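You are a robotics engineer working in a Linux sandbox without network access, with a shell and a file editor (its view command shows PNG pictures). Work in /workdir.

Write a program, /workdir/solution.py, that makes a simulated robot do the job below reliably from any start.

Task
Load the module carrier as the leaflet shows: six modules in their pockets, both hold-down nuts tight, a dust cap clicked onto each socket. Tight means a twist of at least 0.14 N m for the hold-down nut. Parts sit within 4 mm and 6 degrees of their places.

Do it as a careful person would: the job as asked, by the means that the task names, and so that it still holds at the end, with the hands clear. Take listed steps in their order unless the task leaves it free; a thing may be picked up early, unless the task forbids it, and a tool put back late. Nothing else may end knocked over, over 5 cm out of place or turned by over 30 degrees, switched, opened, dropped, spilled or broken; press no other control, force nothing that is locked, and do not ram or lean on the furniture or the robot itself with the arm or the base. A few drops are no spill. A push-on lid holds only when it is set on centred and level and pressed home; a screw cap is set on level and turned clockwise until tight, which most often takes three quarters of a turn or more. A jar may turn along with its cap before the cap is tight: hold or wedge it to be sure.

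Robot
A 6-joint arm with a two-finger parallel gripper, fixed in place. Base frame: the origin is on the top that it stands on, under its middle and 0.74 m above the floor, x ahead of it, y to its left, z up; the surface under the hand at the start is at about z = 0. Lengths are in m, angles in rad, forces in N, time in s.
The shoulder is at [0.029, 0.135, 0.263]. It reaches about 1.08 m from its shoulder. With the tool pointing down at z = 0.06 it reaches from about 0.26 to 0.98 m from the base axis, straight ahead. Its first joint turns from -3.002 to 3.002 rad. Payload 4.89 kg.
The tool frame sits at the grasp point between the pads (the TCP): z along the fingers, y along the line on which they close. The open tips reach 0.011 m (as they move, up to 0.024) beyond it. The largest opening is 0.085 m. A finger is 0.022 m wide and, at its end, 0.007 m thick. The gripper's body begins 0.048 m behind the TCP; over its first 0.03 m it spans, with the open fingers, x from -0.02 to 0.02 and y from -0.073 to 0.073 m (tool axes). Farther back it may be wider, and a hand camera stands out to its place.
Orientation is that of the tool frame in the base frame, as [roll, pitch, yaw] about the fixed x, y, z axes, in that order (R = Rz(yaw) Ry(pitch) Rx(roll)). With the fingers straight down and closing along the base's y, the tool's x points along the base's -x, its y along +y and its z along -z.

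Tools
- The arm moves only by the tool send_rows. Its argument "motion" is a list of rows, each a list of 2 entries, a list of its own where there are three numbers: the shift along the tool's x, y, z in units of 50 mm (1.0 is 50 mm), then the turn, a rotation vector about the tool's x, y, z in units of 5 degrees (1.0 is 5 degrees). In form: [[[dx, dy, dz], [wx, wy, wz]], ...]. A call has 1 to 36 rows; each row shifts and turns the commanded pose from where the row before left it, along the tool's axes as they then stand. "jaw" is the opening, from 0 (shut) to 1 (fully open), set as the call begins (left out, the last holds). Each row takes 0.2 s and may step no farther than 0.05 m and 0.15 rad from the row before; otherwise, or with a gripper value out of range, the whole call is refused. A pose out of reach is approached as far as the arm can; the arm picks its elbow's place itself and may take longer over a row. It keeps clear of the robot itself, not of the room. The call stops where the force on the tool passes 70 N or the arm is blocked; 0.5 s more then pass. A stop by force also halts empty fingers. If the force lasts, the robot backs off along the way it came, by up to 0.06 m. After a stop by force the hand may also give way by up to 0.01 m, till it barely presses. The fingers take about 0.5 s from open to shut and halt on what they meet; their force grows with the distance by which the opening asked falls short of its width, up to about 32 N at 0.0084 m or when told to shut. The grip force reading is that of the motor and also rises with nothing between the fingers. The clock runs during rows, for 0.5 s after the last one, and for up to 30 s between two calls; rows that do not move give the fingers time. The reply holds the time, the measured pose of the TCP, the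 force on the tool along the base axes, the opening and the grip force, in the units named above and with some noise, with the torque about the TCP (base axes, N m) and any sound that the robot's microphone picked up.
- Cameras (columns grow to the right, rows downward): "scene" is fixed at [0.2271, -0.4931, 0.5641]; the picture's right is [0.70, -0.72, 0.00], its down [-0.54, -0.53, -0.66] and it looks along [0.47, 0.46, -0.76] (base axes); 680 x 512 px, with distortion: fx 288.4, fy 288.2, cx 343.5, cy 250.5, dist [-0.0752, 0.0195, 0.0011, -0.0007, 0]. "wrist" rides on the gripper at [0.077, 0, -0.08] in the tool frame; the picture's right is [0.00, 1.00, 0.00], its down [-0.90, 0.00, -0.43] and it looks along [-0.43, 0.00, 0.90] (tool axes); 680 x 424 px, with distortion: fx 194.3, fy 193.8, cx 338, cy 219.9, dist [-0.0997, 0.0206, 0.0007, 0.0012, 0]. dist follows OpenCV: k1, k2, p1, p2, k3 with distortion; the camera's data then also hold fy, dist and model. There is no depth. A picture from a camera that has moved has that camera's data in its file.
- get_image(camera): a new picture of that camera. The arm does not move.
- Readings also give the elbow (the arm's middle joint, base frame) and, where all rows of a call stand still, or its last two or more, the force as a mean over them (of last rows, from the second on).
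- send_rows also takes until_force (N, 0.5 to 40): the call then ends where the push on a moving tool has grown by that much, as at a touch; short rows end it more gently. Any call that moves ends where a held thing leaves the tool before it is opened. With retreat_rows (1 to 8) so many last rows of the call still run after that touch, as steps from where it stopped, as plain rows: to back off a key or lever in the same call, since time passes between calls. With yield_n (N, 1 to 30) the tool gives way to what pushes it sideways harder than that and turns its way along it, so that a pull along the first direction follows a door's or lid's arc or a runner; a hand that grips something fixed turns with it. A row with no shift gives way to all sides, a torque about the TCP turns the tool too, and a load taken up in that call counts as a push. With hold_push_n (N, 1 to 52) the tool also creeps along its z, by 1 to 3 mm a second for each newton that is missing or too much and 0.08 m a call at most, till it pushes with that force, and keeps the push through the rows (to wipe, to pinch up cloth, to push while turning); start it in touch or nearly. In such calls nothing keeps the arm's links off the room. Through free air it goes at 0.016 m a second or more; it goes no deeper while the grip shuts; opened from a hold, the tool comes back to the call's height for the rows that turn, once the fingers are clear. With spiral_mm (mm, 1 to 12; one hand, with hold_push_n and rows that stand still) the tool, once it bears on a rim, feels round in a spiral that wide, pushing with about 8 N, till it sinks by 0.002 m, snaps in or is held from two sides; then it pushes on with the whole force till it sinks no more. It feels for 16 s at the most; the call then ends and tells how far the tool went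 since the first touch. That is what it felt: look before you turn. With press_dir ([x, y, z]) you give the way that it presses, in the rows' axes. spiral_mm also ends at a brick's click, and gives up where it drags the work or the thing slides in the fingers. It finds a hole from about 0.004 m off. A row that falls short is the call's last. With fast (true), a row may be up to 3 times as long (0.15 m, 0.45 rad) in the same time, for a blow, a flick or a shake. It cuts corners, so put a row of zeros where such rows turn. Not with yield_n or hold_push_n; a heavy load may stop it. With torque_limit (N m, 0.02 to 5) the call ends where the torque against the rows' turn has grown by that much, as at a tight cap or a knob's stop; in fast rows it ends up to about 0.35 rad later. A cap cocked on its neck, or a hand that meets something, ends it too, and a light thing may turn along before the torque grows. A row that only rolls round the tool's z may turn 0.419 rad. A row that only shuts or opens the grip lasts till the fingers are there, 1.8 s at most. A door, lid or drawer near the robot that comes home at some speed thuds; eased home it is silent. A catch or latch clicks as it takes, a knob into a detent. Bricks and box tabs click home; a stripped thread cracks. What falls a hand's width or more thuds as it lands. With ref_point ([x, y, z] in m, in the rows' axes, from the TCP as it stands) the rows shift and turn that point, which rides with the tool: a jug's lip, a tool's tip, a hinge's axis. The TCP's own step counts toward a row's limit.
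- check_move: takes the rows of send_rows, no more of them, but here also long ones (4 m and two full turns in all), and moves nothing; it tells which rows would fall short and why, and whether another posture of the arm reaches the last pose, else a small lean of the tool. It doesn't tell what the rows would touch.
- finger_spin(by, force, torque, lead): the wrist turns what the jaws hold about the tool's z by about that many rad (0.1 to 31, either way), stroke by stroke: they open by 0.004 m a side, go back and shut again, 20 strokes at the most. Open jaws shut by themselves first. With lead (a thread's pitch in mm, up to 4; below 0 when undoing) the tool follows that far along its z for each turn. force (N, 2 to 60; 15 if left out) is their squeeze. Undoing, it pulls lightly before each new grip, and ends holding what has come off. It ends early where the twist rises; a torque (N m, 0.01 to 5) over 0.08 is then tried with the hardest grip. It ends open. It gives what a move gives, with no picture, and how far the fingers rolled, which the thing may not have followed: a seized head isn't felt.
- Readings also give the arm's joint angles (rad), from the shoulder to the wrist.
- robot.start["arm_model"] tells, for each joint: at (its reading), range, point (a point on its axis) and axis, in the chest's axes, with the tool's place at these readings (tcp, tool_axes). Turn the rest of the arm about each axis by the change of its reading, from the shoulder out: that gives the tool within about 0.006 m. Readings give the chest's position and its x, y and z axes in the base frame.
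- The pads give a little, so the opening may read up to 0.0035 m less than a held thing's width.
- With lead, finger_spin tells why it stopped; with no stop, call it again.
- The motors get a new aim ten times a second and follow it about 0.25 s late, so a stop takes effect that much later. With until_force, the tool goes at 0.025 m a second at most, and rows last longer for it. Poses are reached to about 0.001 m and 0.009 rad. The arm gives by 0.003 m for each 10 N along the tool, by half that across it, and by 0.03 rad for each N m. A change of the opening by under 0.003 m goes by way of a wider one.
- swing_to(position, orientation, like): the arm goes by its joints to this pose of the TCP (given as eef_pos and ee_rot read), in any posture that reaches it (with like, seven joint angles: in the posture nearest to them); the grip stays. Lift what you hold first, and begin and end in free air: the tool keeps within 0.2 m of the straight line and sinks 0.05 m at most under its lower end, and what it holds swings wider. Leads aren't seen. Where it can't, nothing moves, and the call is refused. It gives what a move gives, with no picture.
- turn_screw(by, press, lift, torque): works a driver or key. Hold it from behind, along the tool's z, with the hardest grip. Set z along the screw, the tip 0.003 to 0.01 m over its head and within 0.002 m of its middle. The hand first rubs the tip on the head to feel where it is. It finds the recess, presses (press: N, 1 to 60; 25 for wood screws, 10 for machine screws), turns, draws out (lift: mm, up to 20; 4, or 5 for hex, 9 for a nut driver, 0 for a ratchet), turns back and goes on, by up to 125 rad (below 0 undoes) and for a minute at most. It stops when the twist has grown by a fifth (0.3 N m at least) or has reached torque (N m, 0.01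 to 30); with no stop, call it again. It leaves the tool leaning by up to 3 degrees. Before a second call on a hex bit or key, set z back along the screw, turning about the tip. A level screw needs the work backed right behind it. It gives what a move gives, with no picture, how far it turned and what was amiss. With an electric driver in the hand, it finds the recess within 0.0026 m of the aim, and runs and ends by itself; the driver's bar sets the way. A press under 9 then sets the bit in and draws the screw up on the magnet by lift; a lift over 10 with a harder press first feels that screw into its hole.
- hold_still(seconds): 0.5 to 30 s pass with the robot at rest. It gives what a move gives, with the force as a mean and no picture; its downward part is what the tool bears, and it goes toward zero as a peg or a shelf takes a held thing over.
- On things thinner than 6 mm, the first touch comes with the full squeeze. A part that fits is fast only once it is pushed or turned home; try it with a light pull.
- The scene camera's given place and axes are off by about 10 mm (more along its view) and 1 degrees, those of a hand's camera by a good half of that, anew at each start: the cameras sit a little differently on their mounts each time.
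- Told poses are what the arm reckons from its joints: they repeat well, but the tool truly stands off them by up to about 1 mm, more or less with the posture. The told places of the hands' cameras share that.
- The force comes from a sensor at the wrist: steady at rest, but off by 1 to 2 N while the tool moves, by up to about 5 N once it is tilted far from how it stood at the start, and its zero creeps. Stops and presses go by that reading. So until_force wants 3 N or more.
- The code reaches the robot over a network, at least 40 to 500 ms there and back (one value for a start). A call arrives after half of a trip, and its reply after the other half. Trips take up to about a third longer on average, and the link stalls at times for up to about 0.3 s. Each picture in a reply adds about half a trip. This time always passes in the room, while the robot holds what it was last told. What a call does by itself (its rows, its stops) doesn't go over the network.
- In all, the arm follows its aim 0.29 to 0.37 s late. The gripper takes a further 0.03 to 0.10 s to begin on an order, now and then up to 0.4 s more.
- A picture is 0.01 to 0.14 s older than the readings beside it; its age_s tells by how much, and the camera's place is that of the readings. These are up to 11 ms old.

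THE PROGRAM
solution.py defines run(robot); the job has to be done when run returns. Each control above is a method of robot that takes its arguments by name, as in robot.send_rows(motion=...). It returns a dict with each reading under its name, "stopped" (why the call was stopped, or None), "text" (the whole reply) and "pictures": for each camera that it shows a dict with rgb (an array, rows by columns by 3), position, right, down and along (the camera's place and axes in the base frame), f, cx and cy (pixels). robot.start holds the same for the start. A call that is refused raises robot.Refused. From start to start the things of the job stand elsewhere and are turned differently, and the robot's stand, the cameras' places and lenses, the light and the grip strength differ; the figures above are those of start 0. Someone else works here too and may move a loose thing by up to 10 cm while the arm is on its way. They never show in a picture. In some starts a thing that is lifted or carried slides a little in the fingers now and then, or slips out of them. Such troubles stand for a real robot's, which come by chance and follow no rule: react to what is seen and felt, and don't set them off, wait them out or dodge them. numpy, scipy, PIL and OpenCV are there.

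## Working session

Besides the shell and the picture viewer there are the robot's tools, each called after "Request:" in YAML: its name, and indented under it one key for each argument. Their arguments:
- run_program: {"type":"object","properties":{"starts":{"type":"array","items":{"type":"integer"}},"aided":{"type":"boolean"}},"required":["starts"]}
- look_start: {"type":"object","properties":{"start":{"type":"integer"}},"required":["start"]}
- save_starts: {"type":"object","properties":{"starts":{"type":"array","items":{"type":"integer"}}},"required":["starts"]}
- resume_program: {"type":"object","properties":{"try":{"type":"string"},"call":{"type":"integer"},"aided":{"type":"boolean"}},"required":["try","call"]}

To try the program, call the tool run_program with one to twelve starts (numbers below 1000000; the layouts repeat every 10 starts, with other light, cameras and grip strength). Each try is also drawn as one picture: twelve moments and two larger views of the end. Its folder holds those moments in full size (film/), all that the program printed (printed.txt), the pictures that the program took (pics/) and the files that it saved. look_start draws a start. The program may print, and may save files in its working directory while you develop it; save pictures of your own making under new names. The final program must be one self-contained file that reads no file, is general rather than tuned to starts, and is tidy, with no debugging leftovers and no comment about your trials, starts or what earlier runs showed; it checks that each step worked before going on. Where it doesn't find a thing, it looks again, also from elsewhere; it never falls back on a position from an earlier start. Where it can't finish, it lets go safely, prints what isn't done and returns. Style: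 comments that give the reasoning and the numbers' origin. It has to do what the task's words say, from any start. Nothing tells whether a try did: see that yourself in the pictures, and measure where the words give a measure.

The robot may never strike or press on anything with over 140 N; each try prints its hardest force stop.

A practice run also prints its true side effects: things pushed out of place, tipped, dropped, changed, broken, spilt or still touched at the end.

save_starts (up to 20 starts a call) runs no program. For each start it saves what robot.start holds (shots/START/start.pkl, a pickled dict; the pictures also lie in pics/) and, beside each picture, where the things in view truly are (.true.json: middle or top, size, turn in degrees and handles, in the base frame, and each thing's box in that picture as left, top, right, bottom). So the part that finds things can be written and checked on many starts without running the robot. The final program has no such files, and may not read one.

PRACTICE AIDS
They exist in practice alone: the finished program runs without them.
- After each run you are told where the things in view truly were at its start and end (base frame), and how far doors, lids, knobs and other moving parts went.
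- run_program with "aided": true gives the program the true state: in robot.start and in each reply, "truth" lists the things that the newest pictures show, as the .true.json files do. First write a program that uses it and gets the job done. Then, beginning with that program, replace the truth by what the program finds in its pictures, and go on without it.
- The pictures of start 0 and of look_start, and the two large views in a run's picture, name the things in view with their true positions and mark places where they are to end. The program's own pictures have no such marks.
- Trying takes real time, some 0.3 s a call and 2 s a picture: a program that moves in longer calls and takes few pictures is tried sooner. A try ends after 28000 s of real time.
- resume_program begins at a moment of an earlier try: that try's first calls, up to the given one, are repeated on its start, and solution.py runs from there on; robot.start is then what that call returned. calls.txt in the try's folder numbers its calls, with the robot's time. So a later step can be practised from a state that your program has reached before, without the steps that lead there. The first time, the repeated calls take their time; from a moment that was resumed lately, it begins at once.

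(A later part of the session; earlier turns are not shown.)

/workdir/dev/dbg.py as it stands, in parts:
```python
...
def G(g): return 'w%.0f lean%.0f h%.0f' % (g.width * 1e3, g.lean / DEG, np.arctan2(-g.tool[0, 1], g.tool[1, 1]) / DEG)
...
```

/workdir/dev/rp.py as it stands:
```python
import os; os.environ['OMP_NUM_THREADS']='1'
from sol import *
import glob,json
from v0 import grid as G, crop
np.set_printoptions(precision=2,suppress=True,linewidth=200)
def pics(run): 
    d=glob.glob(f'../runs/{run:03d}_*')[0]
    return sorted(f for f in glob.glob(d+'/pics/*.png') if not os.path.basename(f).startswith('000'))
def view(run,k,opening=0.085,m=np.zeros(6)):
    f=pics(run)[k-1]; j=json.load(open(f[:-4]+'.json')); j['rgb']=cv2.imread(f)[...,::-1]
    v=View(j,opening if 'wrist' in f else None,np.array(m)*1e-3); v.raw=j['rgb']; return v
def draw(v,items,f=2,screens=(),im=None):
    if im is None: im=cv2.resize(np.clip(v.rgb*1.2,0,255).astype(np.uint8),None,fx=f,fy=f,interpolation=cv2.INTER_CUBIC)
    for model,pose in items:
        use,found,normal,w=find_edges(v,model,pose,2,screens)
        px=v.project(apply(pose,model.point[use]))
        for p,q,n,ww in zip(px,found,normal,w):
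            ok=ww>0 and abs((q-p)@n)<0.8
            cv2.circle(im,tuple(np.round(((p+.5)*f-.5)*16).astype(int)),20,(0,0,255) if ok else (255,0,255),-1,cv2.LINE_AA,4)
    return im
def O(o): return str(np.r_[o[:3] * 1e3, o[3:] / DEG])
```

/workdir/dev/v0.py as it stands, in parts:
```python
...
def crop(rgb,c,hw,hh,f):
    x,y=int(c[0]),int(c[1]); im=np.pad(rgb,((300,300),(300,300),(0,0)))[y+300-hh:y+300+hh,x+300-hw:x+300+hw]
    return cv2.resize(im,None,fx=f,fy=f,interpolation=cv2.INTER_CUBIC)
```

```bash
cd /workdir; tail -n +12 runs/009*/log.txt | grep -v "track_carrier\|notice" | cut -c1-330
```

```text
 20   60 p11 survey m(0.442 0.191) m(0.248 0.115) m(0.353 -0.175) m(0.976 -0.170) c(0.777 -0.291) c(0.878 -0.235) c(0.910 -0.307) m(0.419 0.359) m(0.725 -0.212) n(0.593 -0.301) n(0.713 -0.349) c(0.487 -0.359) c(0.444 -0.240) c(0.863 -0.392) [7.5s]
 20   60 p11 plan module (0.4419 0.1911 0.0000 y-55.9 t0.0) w46 lean0 h90  err [-0.1  0.1  0. ] yaw -0.9 truetilt 0 
 22   67 p12 plan module (0.4426 0.1909 0.0000 y-55.7 t0.0) w46 lean0 h90  err [ 0.6 -0.1  0. ] yaw -0.7 truetilt 0 
 25   73 p12 !! take the fingers missed the module
 30   80 p13 recover None 
 30   80 p13 plan module (0.3823 0.1866 0.0000 y-57.0 t0.0) w46 lean0 h90  err [0.3 0.6 0. ] yaw 0.0 truetilt 0 
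 32   82 p14 plan module (0.3820 0.1860 0.0000 y-57.1 t0.0) w46 lean0 h90  err [-0.  0.  0.] yaw -0.1 truetilt 0 
 37   91 p15 take held-nominal [-0.3 -0.1  0.6 -0.   0.   0.1] 0.82 op 0.0459 
 39   94 p16 check_hold ['0.82', '0.84'] held-nominal [-0.3 -0.1  0.6 -0.   0.   0.1] err [-0.1 -0.1  0.1] yaw -0.4 truetilt 0 
 41   96 p17 check_hold ['1.00', '0.84'] held-nominal [-0.3 -0.1  0.6 -0.   0.   0.1] err [-0.1  0.9 -0.6] yaw 0.1 truetilt 0 
 43   99 p17    stop stopped in row 6: the force on the tool changed by as much a  [-0.3, 0.3, 0.9]
 43   99 p17 lower short -0.9 xy [-0.   0.4 -0.9  0.1 -0.   0.2] 
 46  102 p18 seated module 1 True [ 0.2  0.6 -0.2 -0.  -0.  -0.1] 0.97 err [0.2 0.  0.1] yaw 0.1 truetilt 0 
 46  102 p18 fill ======== module 1 
 46  102 p18 plan module (0.7252 -0.2116 0.0000 y138.1 t0.0) w46 lean0 h90  err [-0.8 -0.6  0. ] yaw 0.1 truetilt 0 
 48  108 p19 plan module (0.7263 -0.2116 0.0000 y138.2 t0.0) w46 lean0 h90  err [ 0.3 -0.6  0. ] yaw 0.2 truetilt 0 
 53  118 p20 take held-nominal [-0.2  0.4  0.1 -0.4  0.2  0.2] 0.78 op 0.0459 
 55  124 p21 check_hold ['0.78', '0.87'] held-nominal [-0.2  0.4  0.1 -0.4  0.2  0.2] err [ 0.2 -0.3 -0.1] yaw 0.1 truetilt 0 
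 57  126 p22 check_hold ['0.97', '0.89'] held-nominal [-0.2  0.4  0.1 -0.4  0.2  0.2] err [-0.2  0.6  0.8] yaw 0.1 truetilt 0 
 59  129 p22    stop stopped in row 6: the force on the tool changed by as much a  [-0.7, -0.3, 0.6]
 59  129 p22 lower short -0.4 xy [ 0.6  0.2 -0.4 -0.1  0.1 -0. ] 
 62  133 p23 seated module 2 True [ 0.8  0.5 -0.3 -0.  -0.1 -0.1] 0.99 err [0.  0.1 0.2] yaw -0.0 truetilt 0 
 62  133 p23 fill ======== module 2 
 62  133 p23 plan module (0.9764 -0.1700 0.0000 y-2.6 t0.0) w46 lean0 h90  err [ 0.4 -0.   0. ] yaw -0.6 truetilt 0 
 64  138 p24 plan module (0.9762 -0.1707 0.0000 y-2.2 t0.0) w46 lean0 h90  err [ 0.2 -0.7  0. ] yaw -0.2 truetilt 0 
 69  147 p25 take held-nominal [-0.7  0.7 -0.1  0.1  0.  -0.3] 0.78 op 0.0459 
 71  150 p26 check_hold ['0.78', '0.81'] held-nominal [-0.7  0.7 -0.1  0.1  0.  -0.3] err [-0.  -0.1  0.1] yaw -0.0 truetilt 0 
 73  152 p27 check_hold ['0.97', '0.87'] held-nominal [-0.7  0.7 -0.1  0.1  0.  -0.3] err [-0.2  0.1  0.3] yaw -0.1 truetilt 0 
 75  155 p27    stop stopped in row 6: the force on the tool changed by as much a  [-0.8, 0.1, 1.5]
 75  155 p27 lower short 0.3 xy [-0.  -0.7  0.3 -0.   0.1 -0.1] 
 78  158 p28 seated module 3 True [ 0.1 -0.3 -0.3 -0.  -0.  -0. ] 0.88 err [ 0.1  0.8 -0.4] yaw 0.1 truetilt 0 
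 78  158 p28 fill ======== module 3 
 78  158 p28 plan module (0.3527 -0.1751 0.0000 y137.1 t0.0) w46 lean0 h90  err [-1.3  1.9  0. ] yaw -0.9 truetilt 0 
 80  165 p29 plan module (0.3549 -0.1777 0.0000 y137.4 t0.0) w46 lean0 h90  err [ 0.9 -0.7  0. ] yaw -0.6 truetilt 0 
 85  174 p30 take held-nominal [-0.   0.1  0.2  0.2  0.   0.4] 0.86 op 0.0459 
 87  177 p31 check_hold ['0.86', '0.87'] held-nominal [-0.   0.1  0.2  0.2  0.   0.4] err [ 0.4 -1.  -0.3] yaw -0.7 truetilt 0 
 89  179 p32 check_hold ['0.98', '0.87'] held-nominal [-0.   0.1  0.2  0.2  0.   0.4] err [ 0.7 -0.8  0.3] yaw -0.1 truetilt 0 
 91  182 p32    stop stopped in row 6: the force on the tool changed by as much a  [-0.2, 0.0, 0.9]
 91  182 p32 lower short -0.1 xy [ 0.5 -0.2 -0.1 -0.1 -0.   0. ] 
 94  185 p33 seated module 4 True [ 0.2 -0.5  0.1 -0.  -0.  -0.2] 0.92 err [ 0.1  0.3 -0.1] yaw -0.1 truetilt 0 
 94  185 p33 fill ======== module 4 
 94  185 p33 plan module (0.4173 0.3591 0.0000 y40.6 t0.0) w46 lean0 h90  err [ 0.3  0.1 -0. ] yaw -0.4 truetilt 0 
 97  195 p34 plan module (0.4170 0.3591 0.0000 y40.5 t0.0) w46 lean0 h90  err [0.  0.1 0. ] yaw -0.5 truetilt 0 
102  203 p35 take held-nominal [-0.2  0.7 -0.1 -0.  -0.1  0.2] 0.91 op 0.0459 
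105  213 p36 check_hold ['0.91', '0.85'] held-nominal [-0.2  0.7 -0.1 -0.  -0.1  0.2] err [0.9 0.  0.3] yaw 0.2 truetilt 0 
107  214 p37 check_hold ['1.00', '0.90'] held-nominal [-0.2  0.7 -0.1 -0.  -0.1  0.2] err [ 0.6 -0.2  0.4] yaw 0.2 truetilt 0 
109  218 p37    stop stopped in row 6: the force on the tool changed by as much a  [-0.5, 0.1, 1.0]
109  218 p37 lower short -0.3 xy [-0.2  0.3 -0.3  0.1  0.1  0.2] 
112  221 p38 seated module 5 True [-0.3  0.1  0.  -0.  -0.  -0.1] 0.98 err [ 0.8 -0.1  0.5] yaw 0.0 truetilt 0 
112  221 p38 fill ======== module 5 
112  221 p38 plan module (0.2483 0.1155 0.0000 y141.1 t0.0) w46 lean-30 h90  err [0.3 1.5 0. ] yaw 0.1 truetilt 0 
114  225 p39 plan module (0.2485 0.1142 0.0000 y141.1 t0.0) w46 lean-30 h90  err [0.5 0.2 0. ] yaw 0.1 truetilt 0 
119  234 p40 take held-nominal [-0.5  0.3 -0.5 -0.2 -0.  -0.2] 0.50 op 0.0459 
121  237 p41 check_hold ['0.62', '0.61'] held-nominal [-0.5  0.3 -0.5 -0.2 -0.  -0.2] err [ 0.4 -0.5 -0.4] yaw 0.1 truetilt 0 
123  239 p42 check_hold ['0.71', '0.71'] held-nominal [-0.5  0.3 -0.5 -0.2 -0.  -0.2] err [ 0.2 -0.9 -0.6] yaw 0.0 truetilt 0 
125  243 p42    stop stopped in row 6: the force on the tool changed by as much a  [-1.7, 0.4, 1.0]
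125  243 p42 lower short -1.3 xy [-0.5 -0.4 -1.3 -0.   0.2  0. ] 
128  247 p43 seated module 6 True [-0.6 -0.2 -1.4 -0.1 -0.1  0.1] 0.79 err [-0.4 -1.  -0.9] yaw 0.2 truetilt 0 
128  247 p43 fill ======== module 6 [2.1s]
128  247 p43 plan nut (0.5929 -0.3005 0.0000 y0.0 t0.0) w27 lean0 h120  err [-0.1  0.5  0.3] yaw -0.0 truetilt 0 
131  256 p44 plan nut (0.5938 -0.3006 0.0000 y0.0 t0.0) w27 lean0 h120  err [0.8 0.4 0.3] yaw -0.0 truetilt 0 
136  264 p45 take held-nominal [-0.7  0.6 -0.2  0.2 -0.2  0.1] 0.92 op 0.0267 
138  268 p46 check_hold ['0.92', '0.93'] held-nominal [-0.7  0.6 -0.2  0.2 -0.2  0.1] err [ 0.1 -0.2  0.9] yaw -0.0 truetilt 0 
140  269 p47 check_hold ['0.99', '0.94'] held-nominal [-0.7  0.6 -0.2  0.2 -0.2  0.1] err [ 0.4 -0.1  0.8] yaw 0.0 truetilt 0 
142  273 p47    stop stopped in row 5: the force on the tool changed by as much a  [-0.3, 0.0, 0.9]
142  273 p47 lower short 0.1 xy [-0.3  0.2  0.1  0.   0.1  0. ] 
149  348 p48     finger_spin eef_pos: [0.516, 0.0016, 0.0556] | ft_force: [-0.9, 0.1, 0.2] | mean force: [-1.17, 0.02, 0.07] | wrist_torque: [-0.01, -0.13, 0.0] | opening: 0.0399 | finger_force: 0.0 | fingers rolled: 18.85 | strokes: 7
150  411 p48     finger_spin eef_pos: [0.5153, 0.0011, 0.053] | ft_force: [-0.7, 0.2, 0.2] | mean force: [-0.7, -0.07, 0.08] | wrist_torque: [-0.06, -0.07, -0.01] | opening: 0.0393 | finger_force: 0.0 | fingers rolled: 15.708 | strokes: 6
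151  437 p48     finger_spin eef_pos: [0.5153, 0.0008, 0.0526] | ft_force: [-0.6, 0.0, 0.2] | mean force: [-0.89, 0.2, 0.41] | wrist_torque: [-0.02, -0.08, -0.02] | opening: 0.0381 | finger_force: 0.0 | fingers rolled: 2.426 | strokes: 3 | stopped: the twist at the wrist rose to the torque asked for
152  439 p48 tighten None 
153  439 p49 seated nut 1 True [ 0.1 -0.3 -0.  -0.  -0.   3.1] 0.95 err [ 0.4 -0.3 -0.4] yaw -0.0 truetilt 0 
153  439 p49 fill ======== nut 1 
153  439 p49 plan nut (0.7135 -0.3492 0.0000 y0.0 t0.0) w27 lean0 h-150  err [ 0.5 -0.2  0.3] yaw 0.0 truetilt 0 
155  443 p50 plan nut (0.7137 -0.3488 0.0000 y0.0 t0.0) w27 lean0 h-150  err [0.7 0.2 0.3] yaw 0.0 truetilt 0 
160  452 p51 take held-nominal [ 0.2 -0.3 -0.7  0.1 -0.2 -0. ] 0.79 op 0.0267 
162  456 p52 check_hold ['0.79', '0.87'] held-nominal [ 0.2 -0.3 -0.7  0.1 -0.2 -0. ] err [0.4 0.5 0.3] yaw -0.0 truetilt 0 
164  458 p53 check_hold ['0.99', '0.85'] held-nominal [ 0.2 -0.3 -0.7  0.1 -0.2 -0. ] err [ 0.1  0.6 -0.1] yaw -0.0 truetilt 0 
166  461 p53    stop stopped in row 5: the force on the tool changed by as much a  [-0.6, 0.0, 1.2]
166  461 p53 lower short 0.2 xy [ 0.3  0.2  0.2 -0.1 -0.1 -0.3] 
173  536 p54     finger_spin eef_pos: [0.5881, -0.0712, 0.0557] | ft_force: [-0.2, 0.3, 0.8] | mean force: [-0.25, 0.47, 0.68] | wrist_torque: [-0.06, -0.02, -0.01] | opening: 0.0381 | finger_force: 0.0 | fingers rolled: 19.024 | strokes: 7
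174  598 p54     finger_spin eef_pos: [0.5884, -0.0713, 0.0532] | ft_force: [0.1, 0.0, 0.5] | mean force: [-0.03, -0.15, 0.41] | wrist_torque: [-0.01, 0.02, -0.01] | opening: 0.0381 | finger_force: 0.1 | fingers rolled: 15.708 | strokes: 6
175  624 p54     finger_spin eef_pos: [0.588, -0.071, 0.0528] | ft_force: [-0.3, -0.4, 0.8] | mean force: [-0.43, -0.31, 0.73] | wrist_torque: [0.05, -0.03, 0.0] | opening: 0.0381 | finger_force: 0.0 | fingers rolled: 2.426 | strokes: 3 | stopped: the twist at the wrist rose to the torque asked for
176  626 p54 tighten None 
177  626 p55 seated nut 2 True [-0.1 -0.5 -0.  -0.  -0.  -0.9] 0.96 err [-0.1 -0.5 -0.5] yaw 0.0 truetilt 0 
177  626 p55 fill ======== nut 2 [1.5s]
177  626 p55 plan cap (0.4451 -0.2391 0.0000 y76.8 t0.0) w52 lean0 h90  err [ 1.1  1.9 -0.3] yaw -0.2 truetilt 0 
179  629 p56 plan cap (0.4447 -0.2409 0.0000 y76.4 t0.0) w52 lean0 h90  err [ 0.7  0.1 -0.3] yaw -0.6 truetilt 0 
184  638 p57 take held-nominal [ 0.8  1.3 -0.2 -0.1 -0.2 -0.3] 0.52 op 0.0516 
186  646 p58 check_hold ['0.52', '0.78'] held-nominal [ 0.8  1.3 -0.2 -0.1 -0.2 -0.3] err [ 1.  -0.3  0.7] yaw 0.0 truetilt 0 
186  646 p58 seated module 1 True [ 0.3  0.6 -0.7 -0.1 -0.  -0.1] 1.00 err [0.2 0.1 0. ] yaw 0.0 truetilt 0 
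188  648 p59 check_hold ['1.00', '0.75'] held-nominal [ 0.8  1.3 -0.2 -0.1 -0.2 -0.3] err [ 0.7 -0.9  0.3] yaw 0.0 truetilt 0 
188  648 p59 seated module 1 True [-0.   0.1 -0.1 -0.  -0.  -0.1] 0.96 err [ 0.3  0.1 -0.1] yaw -0.1 truetilt 0 
190  651 p59    stop stopped in row 4: the force on the tool changed by as much a snap [0.2, 0.3, 1.4]
190  651 p59 lower short -0.0 xy [-0.   0.2 -0.   0.1  0.   0.1] 
191  652 p59    stop stopped in row 2: the force on the tool changed by as much a  [-0.4, 0.2, 1.5]
194  656 p60 seated cap 1 True [-0.4 -0.1  0.   0.   0.   0.2] 0.98 err [ 0.3 -0.5 -0.7] yaw 0.2 truetilt 0 
194  656 p60 fill ======== cap 1 
194  656 p60 plan cap (0.7778 -0.2921 0.0000 y-152.0 t0.0) w52 lean0 h-90  err [ 0.8 -0.1 -0.3] yaw 0.0 truetilt 0 
196  660 p61 plan cap (0.7776 -0.2921 0.0000 y-151.9 t0.0) w52 lean0 h-90  err [ 0.6 -0.1 -0.3] yaw 0.1 truetilt 0 
201  669 p62 take held-nominal [-11.1  -0.2  -1.    0.1   0.1   0. ] 0.55 op 0.0516 
203  673 p63 check_hold ['0.31', '0.56'] held-nominal [-11.1   4.    3.8   5.3   0.2   0.2] err [  6.6 -10.    5.4] yaw 0.2 truetilt 0 
203  673 p63 seated module 2 True [ 1.   0.6 -0.5 -0.1 -0.  -0.1] 0.98 err [0.3 0.3 0.2] yaw 0.0 truetilt 0 
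205  675 p64 check_hold ['0.58', '0.64'] held-nominal [-11.1   4.    3.8   5.3   0.2   0.2] err [  5.9 -10.4   5. ] yaw -0.2 truetilt 5 
205  675 p64 seated module 2 True [-0.1 -0.  -0.4 -0.  -0.  -0. ] 0.96 err [ 0.2  0.1 -0.3] yaw -0.0 truetilt 0 
207  678 p64    stop stopped in row 3: the force on the tool changed by as much a  [0.1, 0.4, 3.3]
207  678 p64 lower short 13.7 xy [-0.4 -0.2 13.7 -0.2 -0.  -0. ] 
208  696 p64     send_rows eef_pos: [0.6103, 0.0598, 0.0591] | ft_force: [-1.1, 1.0, 10.4] | mean force: [-0.92, -0.18, 8.54] | wrist_torque: [-0.33, -0.13, -0.04] | opening: 0.0516 | finger_force: 31.8 | the tool went since the first touch: [-0.0003, -0.0021, -0.0007]
211  698 p65 check_hold ['0.60', '0.63'] held-nominal [-11.1   4.    3.8   5.3   0.2   0.2] err [  5.3 -11.1   4.2] yaw -0.1 truetilt 5 
211  698 p65 seated module 2 True [-1.1  1.9 -0.1 -0.  -0.1 -0.1] 0.88 err [ 0.8  0.1 -0.4] yaw -0.1 truetilt 0 
213  701 p66 check_hold ['0.60', '0.61'] held-nominal [-11.1   4.    3.8   5.3   0.2   0.2] err [  5.6 -10.5   5.1] yaw 0.4 truetilt 5 
213  701 p66 seated module 2 True [-0.   0.1 -0.3 -0.  -0.   0. ] 0.96 err [ 0.6  0.3 -0.6] yaw -0.1 truetilt 0 
215  704 p66    stop stopped in row 2: the force on the tool changed by as much a  [0.4, 0.4, 2.5]
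215  704 p66 lower short 13.9 xy [-0.5 -0.  13.9 -0.1  0.3  0.2] 
216  721 p66     send_rows eef_pos: [0.612, 0.0622, 0.0598] | ft_force: [-0.8, 3.5, 6.0] | mean force: [-0.9, 0.01, 8.59] | wrist_torque: [-0.14, -0.01, 0.01] | opening: 0.0516 | finger_force: 31.9 | the tool went since the first touch: [0.0008, -0.0013, 0.0001]
219  724 p67 check_hold ['0.58', '0.57'] held-nominal [-11.1   4.    3.8   5.3   0.2   0.2] err [  5.8 -10.8   4.3] yaw -0.5 truetilt 5 
219  724 p67 seated module 2 True [ 0.   0.1  0.3 -0.  -0.   0.1] 0.95 err [ 0.7  0.3 -0.5] yaw -0.0 truetilt 0 
221  726 p68 check_hold ['0.58', '0.64'] held-nominal [-11.1   4.    3.8   5.3   0.2   0.2] err [  5.9 -10.6   5. ] yaw -0.0 truetilt 5 
221  726 p68 seated module 2 True [ 0.1 -0.  -0.4 -0.  -0.1 -0. ] 0.95 err [ 0.7  0.2 -0.6] yaw -0.1 truetilt 0 
223  729 p68    stop stopped in row 3: the force on the tool changed by as much a  [0.1, 0.5, 2.7]
223  729 p68 lower short 13.9 xy [-0.6 -0.1 13.9 -0.1  0.4  0.1] 
224  746 p68     send_rows eef_pos: [0.6093, 0.0614, 0.0595] | ft_force: [0.7, -1.7, 5.7] | mean force: [-0.87, 0.16, 8.56] | wrist_torque: [-0.12, -0.11, 0.03] | opening: 0.0516 | finger_force: 32.2 | the tool went since the first touch: [-0.0022, -0.0019, -0.0005]
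227  749 p69 check_hold ['0.60', '0.61'] held-nominal [-11.1   4.    3.8   5.3   0.2   0.2] err [  5.7 -10.5   4.7] yaw -0.0 truetilt 5 
227  749 p69 seated module 2 True [-0.1 -0.1  0.3 -0.1 -0.   0.1] 0.87 err [ 0.5  0.5 -0.6] yaw 0.0 truetilt 0 
229  751 p70 check_hold ['0.56', '0.60'] held-nominal [-11.1   4.    3.8   5.3   0.2   0.2] err [  5.4 -10.3   4.3] yaw -0.0 truetilt 5 
229  751 p70 seated module 2 True [-0.   0.1 -0.2  0.  -0.  -0.1] 0.96 err [ 0.8  0.6 -0.6] yaw -0.0 truetilt 0 
231  754 p70    stop stopped in row 2: the force on the tool changed by as much a  [-0.4, 0.4, 2.5]
231  754 p70 lower short 13.8 xy [-0.3 -0.5 13.8 -0.2  0.3  0.1] 
232  771 p70     send_rows eef_pos: [0.6083, 0.0656, 0.0593] | ft_force: [0.6, -4.1, 10.1] | mean force: [-0.71, -0.22, 8.64] | wrist_torque: [-0.16, 0.0, -0.02] | opening: 0.0516 | finger_force: 31.8 | the tool went since the first touch: [-0.003, 0.0012, -0.0001]
233  772 p70 !! fill cap 2 does not go in
236  779 p71 check_hold ['0.56', '0.63'] held-nominal [-11.1   4.    3.8   5.3   0.2   0.2] err [12.1  2.5  4.6] yaw 0.2 truetilt 5 
238  781 p72 check_hold ['0.60', '0.62'] held-nominal [-11.1   4.    3.8   5.3   0.2   0.2] err [11.9  2.3  4.6] yaw 0.2 truetilt 5 
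240  784 p72    stop stopped in row 3: the force on the tool changed by as much a  [0.1, 0.1, 1.0]
240  784 p72 lower short 5.3 xy [ 0.1 -0.2  5.3 -0.  -0.2  0.1] 
242  787 p72 park None 
242  787 p72 recover None 
242  787 p72 plan cap (0.7708 -0.2949 0.0000 y-151.9 t0.0) w52 lean0 h-90  err [11.8  2.1 -5.3] yaw 0.1 truetilt 5 
< truncated lines 138-142 >
...lt 1 
253  804 p76 seated module 2 True [ 0.   0.1 -0.1  0.  -0.   0.1] 0.94 err [ 0.4  0.6 -0.5] yaw -0.0 truetilt 0 
255  806 p77 check_hold ['0.94', '0.76'] held-nominal [-0.3  1.2  0.9  6.9 -0.3  0.6] err [ 0.3 -1.3  1.3] yaw 0.0 truetilt 7 
255  806 p77 seated module 2 True [-0.1 -0.  -0.2  0.  -0.  -0.1] 0.96 err [ 0.4  0.8 -0.8] yaw -0.1 truetilt 0 
257  808 p77    stop stopped in row 3: the force on the tool changed by as much a  [-1.3, -1.6, 0.9]
257  808 p77 lower short 10.0 xy [ 0.1  0.7 10.   0.2  0.2  0.3] 
258  819 p77     send_rows eef_pos: [0.6129, 0.0538, 0.0511] | ft_force: [-0.3, -2.0, 1.9] | mean force: [-0.81, -1.21, 7.35] | wrist_torque: [-0.09, 0.06, -0.01] | opening: 0.0516 | finger_force: 31.5 | the tool went since the first touch: [-0.0019, 0.0002, 0.0006] | stopped in row 3: it sank and bears again, or is held from tw
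259  820 p77    stop stopped in row 3: the force on the tool changed by as much a  [-0.8, -1.2, 2.9]
262  823 p78 seated cap 2 True [-1.4  0.5  0.   0.   0.   0.2] 0.86 err [ 0.4  0.3 -2.4] yaw -0.9 truetilt 0 
262  823 p78 fill ======== cap 2 [1.9s]
262  823 p78 plan cap (0.8780 -0.2362 0.0000 y88.7 t0.0) w52 lean0 h-90  err [ 0.  -1.2 -0.3] yaw -0.3 truetilt 0 
264  827 p79 plan cap (0.8777 -0.2350 0.0000 y89.6 t0.0) w52 lean0 h-90  err [-0.3 -0.  -0.3] yaw 0.6 truetilt 0 
269  836 p80 take held-nominal [-0.9  0.6 -0.6  0.1  0.4 -1.3] 0.56 op 0.0516 
271  839 p81 check_hold ['0.56', '0.79'] held-nominal [-0.6  1.6 -0.4  6.7  0.8 -0.8] err [ 0.7 -0.4  0.4] yaw -1.3 truetilt 0 
271  839 p81 seated module 3 True [ 0.1 -0.3 -0.3 -0.1 -0.1 -0.1] 0.91 err [ 0.3  0.6 -0.2] yaw 0.1 truetilt 0 
273  841 p82 check_hold ['0.91', '0.76'] held-nominal [-0.6  1.6 -0.4  6.7  0.8 -0.8] err [ 1.1 -0.6  0.5] yaw -0.8 truetilt 7 
273  841 p82 seated module 3 True [-0.   0.1 -0.3 -0.1 -0.1 -0.2] 0.95 err [ 0.3  0.6 -0.5] yaw -0.1 truetilt 0 
275  844 p82    stop stopped in row 4: the force on the tool changed by as much a  [-0.5, -0.4, 3.1]
275  844 p82 lower short 1.4 xy [ 0.2  0.2  1.4  0.1  0.1 -0. ] 
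276  846 p82    stop stopped in row 2: the force on the tool changed by as much a  [-0.5, 0.0, 3.0]
279  849 p83 seated cap 3 True [-0.   1.1  0.   0.   0.   0.5] 0.85 err [ 0.8  0.8 -1.8] yaw -0.6 truetilt 0 
279  849 p83 fill ======== cap 3 
279  849 p83 plan cap (0.4871 -0.3595 0.0000 y123.6 t0.0) w52 lean0 h90  err [ 0.1  0.5 -0.3] yaw -0.4 truetilt 0 
281  856 p84 plan cap (0.4875 -0.3601 0.0000 y123.0 t0.0) w52 lean0 h90  err [ 0.5 -0.1 -0.3] yaw -1.0 truetilt 0 
286  865 p85 take held-nominal [-0.  -0.3 -0.2 -0.   0.2 -0.5] 0.58 op 0.0516 
288  867 p86 check_hold ['0.45', '0.82'] held-nominal [-0.1  1.6  1.2 28.   0.  -0.4] err [3.2 2.2 0.2] yaw -0.2 truetilt 1 
288  867 p86 seated module 4 True [ 0.2 -0.5 -0.  -0.  -0.  -0.3] 0.95 err [ 0.3 -0.7  0. ] yaw -0.2 truetilt 0 
290  870 p87 check_hold ['0.95', '0.75'] held-nominal [-0.1 -0.2  3.9 28.   0.  -0.4] err [2.3 2.1 5.5] yaw -0.5 truetilt 28 
290  870 p87 seated module 4 True [-0.1  0.2  0.6 -0.   0.  -0.1] 1.00 err [ 0.1 -1.   0.5] yaw -0.2 truetilt 0 
292  872 p88 check_hold ['1.00', '0.83'] held-nominal [-0.1 -0.2  3.9 28.   0.  -0.4] err [2.6 2.7 4.7] yaw -0.1 truetilt 28 
292  872 p88 seated module 4 True [ 0.  -0.7 -0.1 -0.   0.   0.3] 1.00 err [ 0.7 -0.4  0.4] yaw 0.1 truetilt 0 
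294  875 p88    stop stopped in row 4: the force on the tool changed by as much a  [-0.8, -1.0, 1.4]
294  875 p88 lower short 6.4 xy [ 0.   1.   6.4  0.2 -0.1 -0.1] 
295  882 p88     send_rows eef_pos: [0.5463, -0.2054, 0.0506] | ft_force: [3.5, -5.0, 8.0] | mean force: [-0.56, -0.98, 7.92] | wrist_torque: [0.1, 0.02, 0.01] | opening: 0.0516 | finger_force: 32.2 | the tool went since the first touch: [-0.0082, -0.0041, 0.0]
298  885 p89 check_hold ['0.70', '0.81'] held-nominal [-0.1 -0.2  3.9 28.   0.  -0.4] err [2.7 2.4 5.4] yaw -0.1 truetilt 28 
298  885 p89 seated module 4 True [ 0.7  3.2  0.4 -0.   0.  -0.4] 0.95 err [ 0.8 -1.2  1. ] yaw -0.3 truetilt 0 
300  888 p90 check_hold ['0.95', '0.77'] held-nominal [-0.1 -0.2  3.9 28.   0.  -0.4] err [3.3 2.  5.1] yaw -0.1 truetilt 28 
300  888 p90 seated module 4 True [ 0.2 -0.3 -0.3 -0.   0.   0.2] 1.00 err [ 0.2 -0.8  0.7] yaw -0.0 truetilt 0 
302  890 p90    stop stopped in row 4: the force on the tool changed by as much a  [0.2, -0.1, 2.0]
302  890 p90 lower short 6.2 xy [0.4 0.  6.2 0.  0.3 0.1] 
303  908 p90     send_rows eef_pos: [0.5503, -0.202, 0.0502] | ft_force: [0.3, -5.1, 7.9] | mean force: [0.06, -1.25, 8.04] | wrist_torque: [0.12, 0.01, 0.1] | opening: 0.0516 | finger_force: 31.9 | the tool went since the first touch: [-0.002, -0.0002, -0.0002]
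306  911 p91 check_hold ['1.00', '0.76'] held-nominal [-0.1 -0.2  3.9 28.   0.  -0.4] err [2.9 2.4 4.9] yaw -0.2 truetilt 28 
306  911 p91 seated module 4 True [ 0.7 -2.4  0.2 -0.   0.  -0.1] 0.97 err [ 0.1 -0.3  0.7] yaw -0.2 truetilt 0 
308  912 p92 check_hold ['0.97', '0.77'] held-nominal [-0.1 -0.2  3.9 28.   0.  -0.4] err [2.6 2.1 5.4] yaw -0.1 truetilt 28 
308  912 p92 seated module 4 True [-0.1 -0.8 -0.4 -0.   0.   0.2] 0.99 err [ 0.6 -0.8  0.6] yaw -0.0 truetilt 0 
310  915 p92    stop stopped in row 3: the force on the tool changed by as much a  [-1.6, -2.2, 0.2]
310  915 p92 lower short 8.1 xy [ 0.1  0.8  8.1  0.5 -0.2  0. ] 
311  923 p92     send_rows eef_pos: [0.5461, -0.2048, 0.0507] | ft_force: [7.0, -6.9, 7.0] | mean force: [-1.03, -1.38, 7.94] | wrist_torque: [0.14, -0.09, -0.04] | opening: 0.0516 | finger_force: 32.0 | the tool went since the first touch: [-0.0073, -0.0051, 0.0]
314  926 p93 check_hold ['0.99', '0.79'] held-nominal [-0.1 -0.2  3.9 28.   0.  -0.4] err [3.6 1.9 5.2] yaw -0.9 truetilt 28 
314  926 p93 seated module 4 True [-0.8  1.9  0.5 -0.   0.  -0.3] 0.99 err [ 0.3 -0.7  1.1] yaw -0.3 truetilt 0 
316  928 p94 check_hold ['0.99', '0.75'] held-nominal [-0.1 -0.2  3.9 28.   0.  -0.4] err [2.6 2.6 4.8] yaw -0.4 truetilt 28 
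316  928 p94 seated module 4 True [-0.1 -0.1 -0.5 -0.   0.  -0. ] 1.00 err [-0.  -0.6  0.6] yaw -0.3 truetilt 0 
318  930 p94    stop stopped in row 3: the force on the tool changed by as much a  [0.4, -0.5, 2.0]
318  930 p94 lower short 6.1 xy [ 0.1 -0.1  6.1 -0.1  0.2  0. ] 
319  948 p94     send_rows eef_pos: [0.5518, -0.2019, 0.0502] | ft_force: [-0.6, -2.8, 7.9] | mean force: [0.02, -0.72, 8.26] | wrist_torque: [0.18, 0.02, 0.1] | opening: 0.0516 | finger_force: 32.1 | the tool went since the first touch: [-0.0014, -0.0013, -0.0001]
320  949 p94 !! fill cap 4 does not go in
323  954 p95 check_hold ['1.00', '0.75'] held-nominal [-0.1  1.2  2.  28.   0.  -0.3] err [3.2 1.7 2.5] yaw -0.2 truetilt 28 
325  956 p96 check_hold ['0.75', '0.84'] held-nominal [-0.1  1.2  2.  28.   0.  -0.3] err [3.  2.  2.9] yaw -0.2 truetilt 28 
327  958 p96    stop stopped in row 3: the force on the tool changed by as much a  [-0.1, -0.2, 1.8]
327  958 p96 lower short 6.4 xy [-0.2  0.1  6.4  0.1 -0.   0.4] 
329  962 p96 park None 
329  962 p96 recover None 
329  962 p96 plan cap (0.4921 -0.3547 0.0000 y123.0 t0.0) w52 lean0 h90  err [ 3.1  2.3 -7.3] yaw -0.0 truetilt 28 
331  964 p97 plan cap (0.4934 -0.3541 0.0000 y123.2 t0.0) w52 lean0 h90  err [ 0.4 -0.1 -0.3] yaw 0.2 truetilt 0 
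336  973 p98 take held-nominal [-0.6  1.   0.5  0.   0.1  0.3] 0.61 op 0.0516 
338  975 p99 check_hold ['0.50', '0.83'] held-nominal [-0.6  3.7 -2.  12.   0.3  0.1] err [ 0.6 -1.3 -2.2] yaw -0.5 truetilt 0 
338  975 p99 seated module 4 True [ 0.7 -1.9 -0.5 -0.  -0.   0. ] 0.98 err [ 1.2 -0.6  0.2] yaw -0.3 truetilt 0 
340  977 p100 check_hold ['0.68', '0.76'] held-nominal [-0.6  3.7 -2.  12.   0.3  0.1] err [ 1.  -0.7 -2.9] yaw -0.5 truetilt 12 
340  977 p100 seated module 4 True [-0.   0.1  0.6  0.   0.1 -0.1] 0.99 err [ 1.1 -0.8  0.6] yaw -0.4 truetilt 0 
342  980 p100    stop stopped in row 4: the force on the tool changed by as much a  [-0.1, 0.2, 1.9]
342  980 p100 lower short 6.5 xy [-0.5  0.2  6.5 -0.2 -0.1 -0. ] 
343  985 p100     send_rows eef_pos: [0.5575, -0.1949, 0.0509] | ft_force: [-0.6, 0.4, 3.2] | mean force: [-0.7, 0.06, 7.08] | wrist_torque: [-0.11, -0.08, 0.01] | opening: 0.0516 | finger_force: 31.5 | the tool went since the first touch: [-0.002, -0.001, -0.0083] | stopped in row 3: it sank and bears again, or is held from two
344  986 p100    stop stopped in row 2: the force on the tool changed by as much a  [0.3, 0.3, 3.1]
347  989 p101 seated cap 4 True [-0.6  0.6  0.  -0.   0.  -0.3] 0.95 err [ 0.1 -1.5 -1.1] yaw -0.7 truetilt 0 
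347  989 p101 fill ======== cap 4 
347  989 p101 plan cap (0.9104 -0.3067 0.0000 y113.4 t0.0) w52 lean0 h90  err [-0.6  0.3 -0.3] yaw 3.4 truetilt 0 
349  993 p102 plan cap (0.9120 -0.3071 0.0000 y109.9 t0.0) w52 lean0 h90  err [ 1.  -0.1 -0.3] yaw -0.1 truetilt 0 
354 1002 p103 take held-nominal [ 0.5  1.8 -0.5 -0.3 -0.2  0.5] 0.50 op 0.0516 
356 1006 p104 check_hold ['0.53', '0.69'] held-nominal [ 0.4  2.  -1.8 -3.5 -0.2  0.4] err [-0.5  0.3 -1.2] yaw -0.0 truetilt 1 
356 1006 p104 seated module 5 True [-0.3  0.3 -0.4 -0.  -0.  -0.1] 0.95 err [ 0.1 -0.7  0.1] yaw 0.1 truetilt 0 
358 1008 p105 check_hold ['0.56', '0.65'] held-nominal [ 0.4  2.  -1.8 -3.5 -0.2  0.4] err [-0.8 -0.2 -1.3] yaw -0.0 truetilt 3 
358 1008 p105 seated module 5 True [-0.1  0.  -0.4 -0.  -0.  -0.2] 0.86 err [ 0.1 -1.  -0.1] yaw -0.1 truetilt 0 
360 1011 p105    stop stopped in row 4: the force on the tool changed by as much a  [-0.4, 0.5, 0.8]
360 1011 p105 lower short 5.4 xy [-0.1 -0.3  5.4 -0.3 -0.2  0.2] 
361 1013 p105     send_rows eef_pos: [0.4904, -0.121, 0.0509] | ft_force: [-1.2, -0.2, 2.6] | mean force: [-1.9, 0.43, 6.16] | wrist_torque: [0.09, -0.2, -0.04] | opening: 0.0516 | finger_force: 32.2 | the tool went since the first touch: [-0.0002, 0.0, -0.0003] | heard: snap | stopped in row 3: it sank and bears again, or is he
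362 1014 p105    stop stopped in row 3: the force on the tool changed by as much a  [-0.4, 0.4, 2.1]
365 1018 p106 seated cap 5 True [-1.  -0.7  0.  -0.   0.   0. ] 0.96 err [-0.2  0.1 -0.8] yaw -0.1 truetilt 0 
365 1018 p106 fill ======== cap 5 [1.6s]
365 1018 p106 plan cap (0.8655 -0.3904 0.0000 y-175.3 t0.0) w52 lean0 h-90  err [ 0.5  0.6 -0.3] yaw -0.3 truetilt 0 
367 1025 p107 plan cap (0.8651 -0.3913 0.0000 y-174.7 t0.0) w52 lean0 h-90  err [ 0.1 -0.3 -0.3] yaw 0.3 truetilt 0 
372 1034 p108 take held-nominal [ 0.3 -0.4  0.3 -0.  -0.2 -0.4] 0.52 op 0.0516 
374 1042 p109 check_hold ['0.64', '0.79'] held-nominal [ 0.3 -2.6 -2.4 -1.7 -0.2 -0.4] err [-0.5 -1.8 -2.3] yaw -0.0 truetilt 0 
374 1042 p109 seated module 6 True [-0.7 -0.4 -0.6 -0.  -0.  -0.1] 0.96 err [ 0.8 -0.  -0.1] yaw 0.1 truetilt 0 
376 1044 p110 check_hold ['0.58', '0.80'] held-nominal [  0.3  -2.4  -0.4 -20.3  -0.2  -0.4] err [ 1.3  1.4 -0.4] yaw 0.1 truetilt 1 
376 1044 p110 seated module 6 True [-0.  -0.1 -0.2 -0.  -0.   0. ] 0.94 err [ 0.6 -0.3 -0. ] yaw 0.1 truetilt 0 
378 1046 p111 check_hold ['0.63', '0.92'] held-nominal [  0.3  -3.3   4.1 -52.6  -0.1  -0.2] err [4.3 3.6 1.9] yaw -0.8 truetilt 20 
378 1046 p111 seated module 6 True [ 0.  -0.1  0.6 -0.  -0.  -0.1] 0.99 err [ 0.4 -0.1  0.5] yaw 0.0 truetilt 0 
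380 1050 p112 check_hold ['0.99', '0.90'] held-nominal [  0.3  -3.3   4.1 -52.6  -0.1  -0.2] err [2.6 2.2 5.1] yaw -0.1 truetilt 53 
380 1050 p112 seated module 6 True [ 0.1 -0.  -0.2 -0.  -0.  -0.2] 0.91 err [ 0.2 -0.8  0.4] yaw -0.1 truetilt 0 
382 1051 p113 check_hold ['0.91', '0.92'] held-nominal [  0.3  -3.3   4.1 -52.6  -0.1  -0.2] err [2.8 2.2 4.9] yaw -0.2 truetilt 53 
382 1051 p113 seated module 6 True [-0.   0.3  0.3 -0.1 -0.  -0. ] 0.95 err [ 0.  -0.9  0.9] yaw -0.1 truetilt 0 
384 1054 p113    stop stopped in row 2: the force on the tool changed by as much a  [1.0, 0.1, 0.6]
384 1054 p113 lower short 11.5 xy [ 0.  -0.9 11.5 -0.4 -0.2  0.2] 
385 1071 p113     send_rows eef_pos: [0.4041, -0.0563, 0.0527] | ft_force: [-2.2, -3.2, 9.0] | mean force: [1.05, -1.05, 8.47] | wrist_torque: [0.01, -0.12, 0.18] | opening: 0.0516 | finger_force: 30.9 | the tool went since the first touch: [-0.0003, 0.003, 0.0003]
388 1074 p114 check_hold ['0.95', '0.79'] held-nominal [  0.2   0.    6.8 -52.6  -0.1  -0.2] err [3.1 2.  4.1] yaw -0.0 truetilt 53 
388 1074 p114 seated module 6 True [ 0.3 -0.2 -0.  -0.  -0.  -0.5] 0.94 err [-0.2 -0.7  0.7] yaw -0.7 truetilt 0 
390 1076 p115 check_hold ['0.94', '0.77'] held-nominal [  0.2   0.    6.8 -52.6  -0.1  -0.2] err [3.4 2.3 3.7] yaw -0.9 truetilt 53 
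390 1076 p115 seated module 6 True [ 0.  -0.3 -0.3 -0.  -0.  -0.2] 0.91 err [ 0.1 -0.4  0.2] yaw -0.9 truetilt 0 
392 1078 p115    stop stopped in row 2: the force on the tool changed by as much a  [0.6, -0.8, 0.2]
392 1078 p115 lower short 12.8 xy [-0.4 -0.7 12.8 -0.1  0.2  0. ] 
393 1096 p115     send_rows eef_pos: [0.4056, -0.0555, 0.0488] | ft_force: [-2.0, -2.1, 8.7] | mean force: [1.14, -1.05, 8.25] | wrist_torque: [-0.05, -0.14, 0.15] | opening: 0.0516 | finger_force: 30.8 | the tool went since the first touch: [0.0011, 0.0033, 0.0003]
396 1098 p116 check_hold ['0.91', '0.81'] held-nominal [  0.3   3.7  10.3 -52.6  -0.1  -0.1] err [3.2 2.  4.5] yaw -0.3 truetilt 53 
396 1098 p116 seated module 6 True [ 0.3  1.4  0.1 -0.  -0.   0.1] 0.94 err [-0.2 -1.   0.5] yaw -0.8 truetilt 0 
398 1100 p117 check_hold ['0.94', '0.83'] held-nominal [  0.3   3.7  10.3 -52.6  -0.1  -0.1] err [2.5 1.6 5. ] yaw -0.8 truetilt 52 
398 1100 p117 seated module 6 True [-0.1  0.  -0.2 -0.  -0.   0. ] 0.94 err [-0.1 -1.3  0.3] yaw -0.9 truetilt 0 
400 1102 p118 check_hold ['0.94', '0.85'] held-nominal [  0.3   3.7  10.3 -52.6  -0.1  -0.1] err [2.8 2.  4.7] yaw -1.0 truetilt 52 
400 1102 p118 seated module 6 True [-0.   0.1  0.1 -0.  -0.   0. ] 0.95 err [-0.1 -1.2  0.4] yaw -0.9 truetilt 0 
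402 1104 p119 check_hold ['0.95', '0.75'] held-nominal [  0.2   4.7  11.5 -52.6  -0.1  -0.1] err [2.8 1.8 4.3] yaw -0.0 truetilt 52 
402 1104 p119 seated module 6 True [ 0.   0.1 -0.  -0.  -0.   0.1] 0.95 err [-0.2 -1.3  0.2] yaw -0.8 truetilt 0 
404 1106 p119    stop stopped in row 2: the force on the tool changed by as much a  [1.7, -2.0, 3.4]
404 1106 p119 lower short 13.7 xy [-0.2 -1.1 13.7 -0.2  0.1  0.2] 
405 1123 p119     send_rows eef_pos: [0.4067, -0.0563, 0.0447] | ft_force: [-1.6, 4.7, 7.6] | mean force: [0.54, 0.15, 8.19] | wrist_torque: [0.05, -0.12, 0.37] | opening: 0.0516 | finger_force: 30.9 | the tool went since the first touch: [0.0034, 0.0027, 0.0001]
408 1126 p120 check_hold ['0.95', '0.77'] held-nominal [  0.3   6.7  12.8 -52.6  -0.1  -0. ] err [2.9 1.6 4. ] yaw -0.5 truetilt 52 
408 1126 p120 seated module 6 True [ 1.4 -1.3  0.2 -0.  -0.   0.9] 0.95 err [ 0.5 -1.4  0.6] yaw -0.8 truetilt 0 
408 1126 p120 !! fill the cap hangs too crooked to be put in
412 1138 p121 check_hold ['0.70', '0.77'] held-nominal [  0.2   5.9  11.7 -52.6  -0.1  -0. ] err [ 0.4 -3.1  3. ] yaw 0.0 truetilt 52 
413 1140 p121 !! park a move ended early (None)
413 1140 p121 end
```

View /workdir/runs/009_start0/film.png

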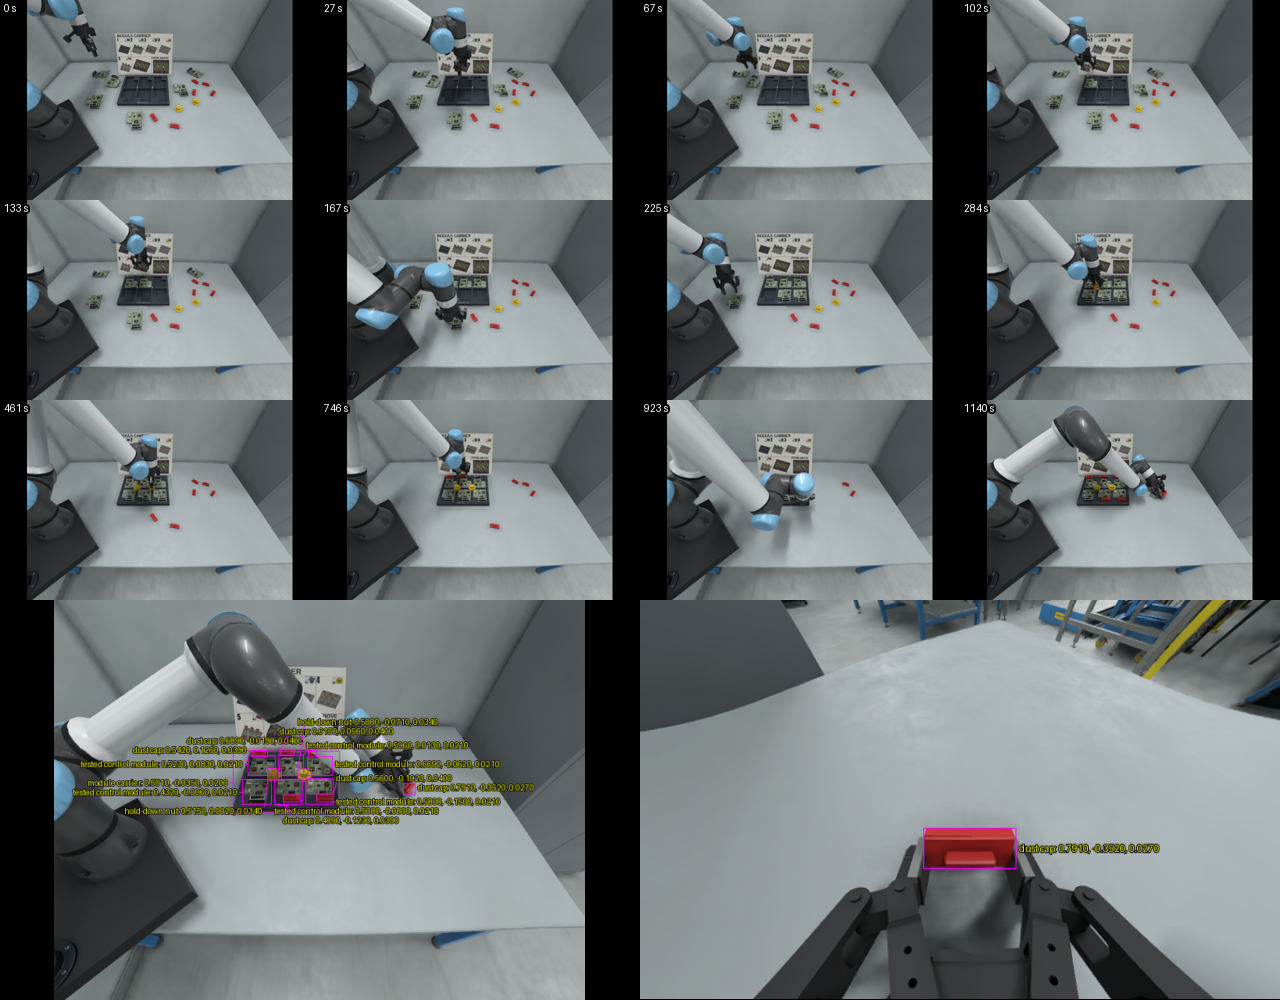

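```bash
cd /workdir/dev; grep calibrate ../runs/009*/log.txt; cat > t13.py <<'E'
from rp import *
m=[-6.6,-2.6,-2.3,-6.0,7.3,3.3]
ims=[]
for k in (56,57,58,59,61,62,63,64,84,85,86,108,109,110,103,104):
    v=view(9,k,0.0516,m)
    im=np.clip(v.rgb*1.3,0,255).astype(np.uint8)
    c=(338,255) if k not in (56,61,84) else (338,210)
    ims.append(crop(im,c,60,48,4))
G(ims,4,'/workdir/pics/a.png')
E
python3 t13.py
```

```text
 15   31 p8 calibrate [-6.7 -2.8 -2.3 -6.4  8.1  0.4] (0.5533 -0.0351 0.0000 y135.1 t0.0) err [ 0.3 -0.1 -0. ] yaw 0.1 truetilt 0 
```

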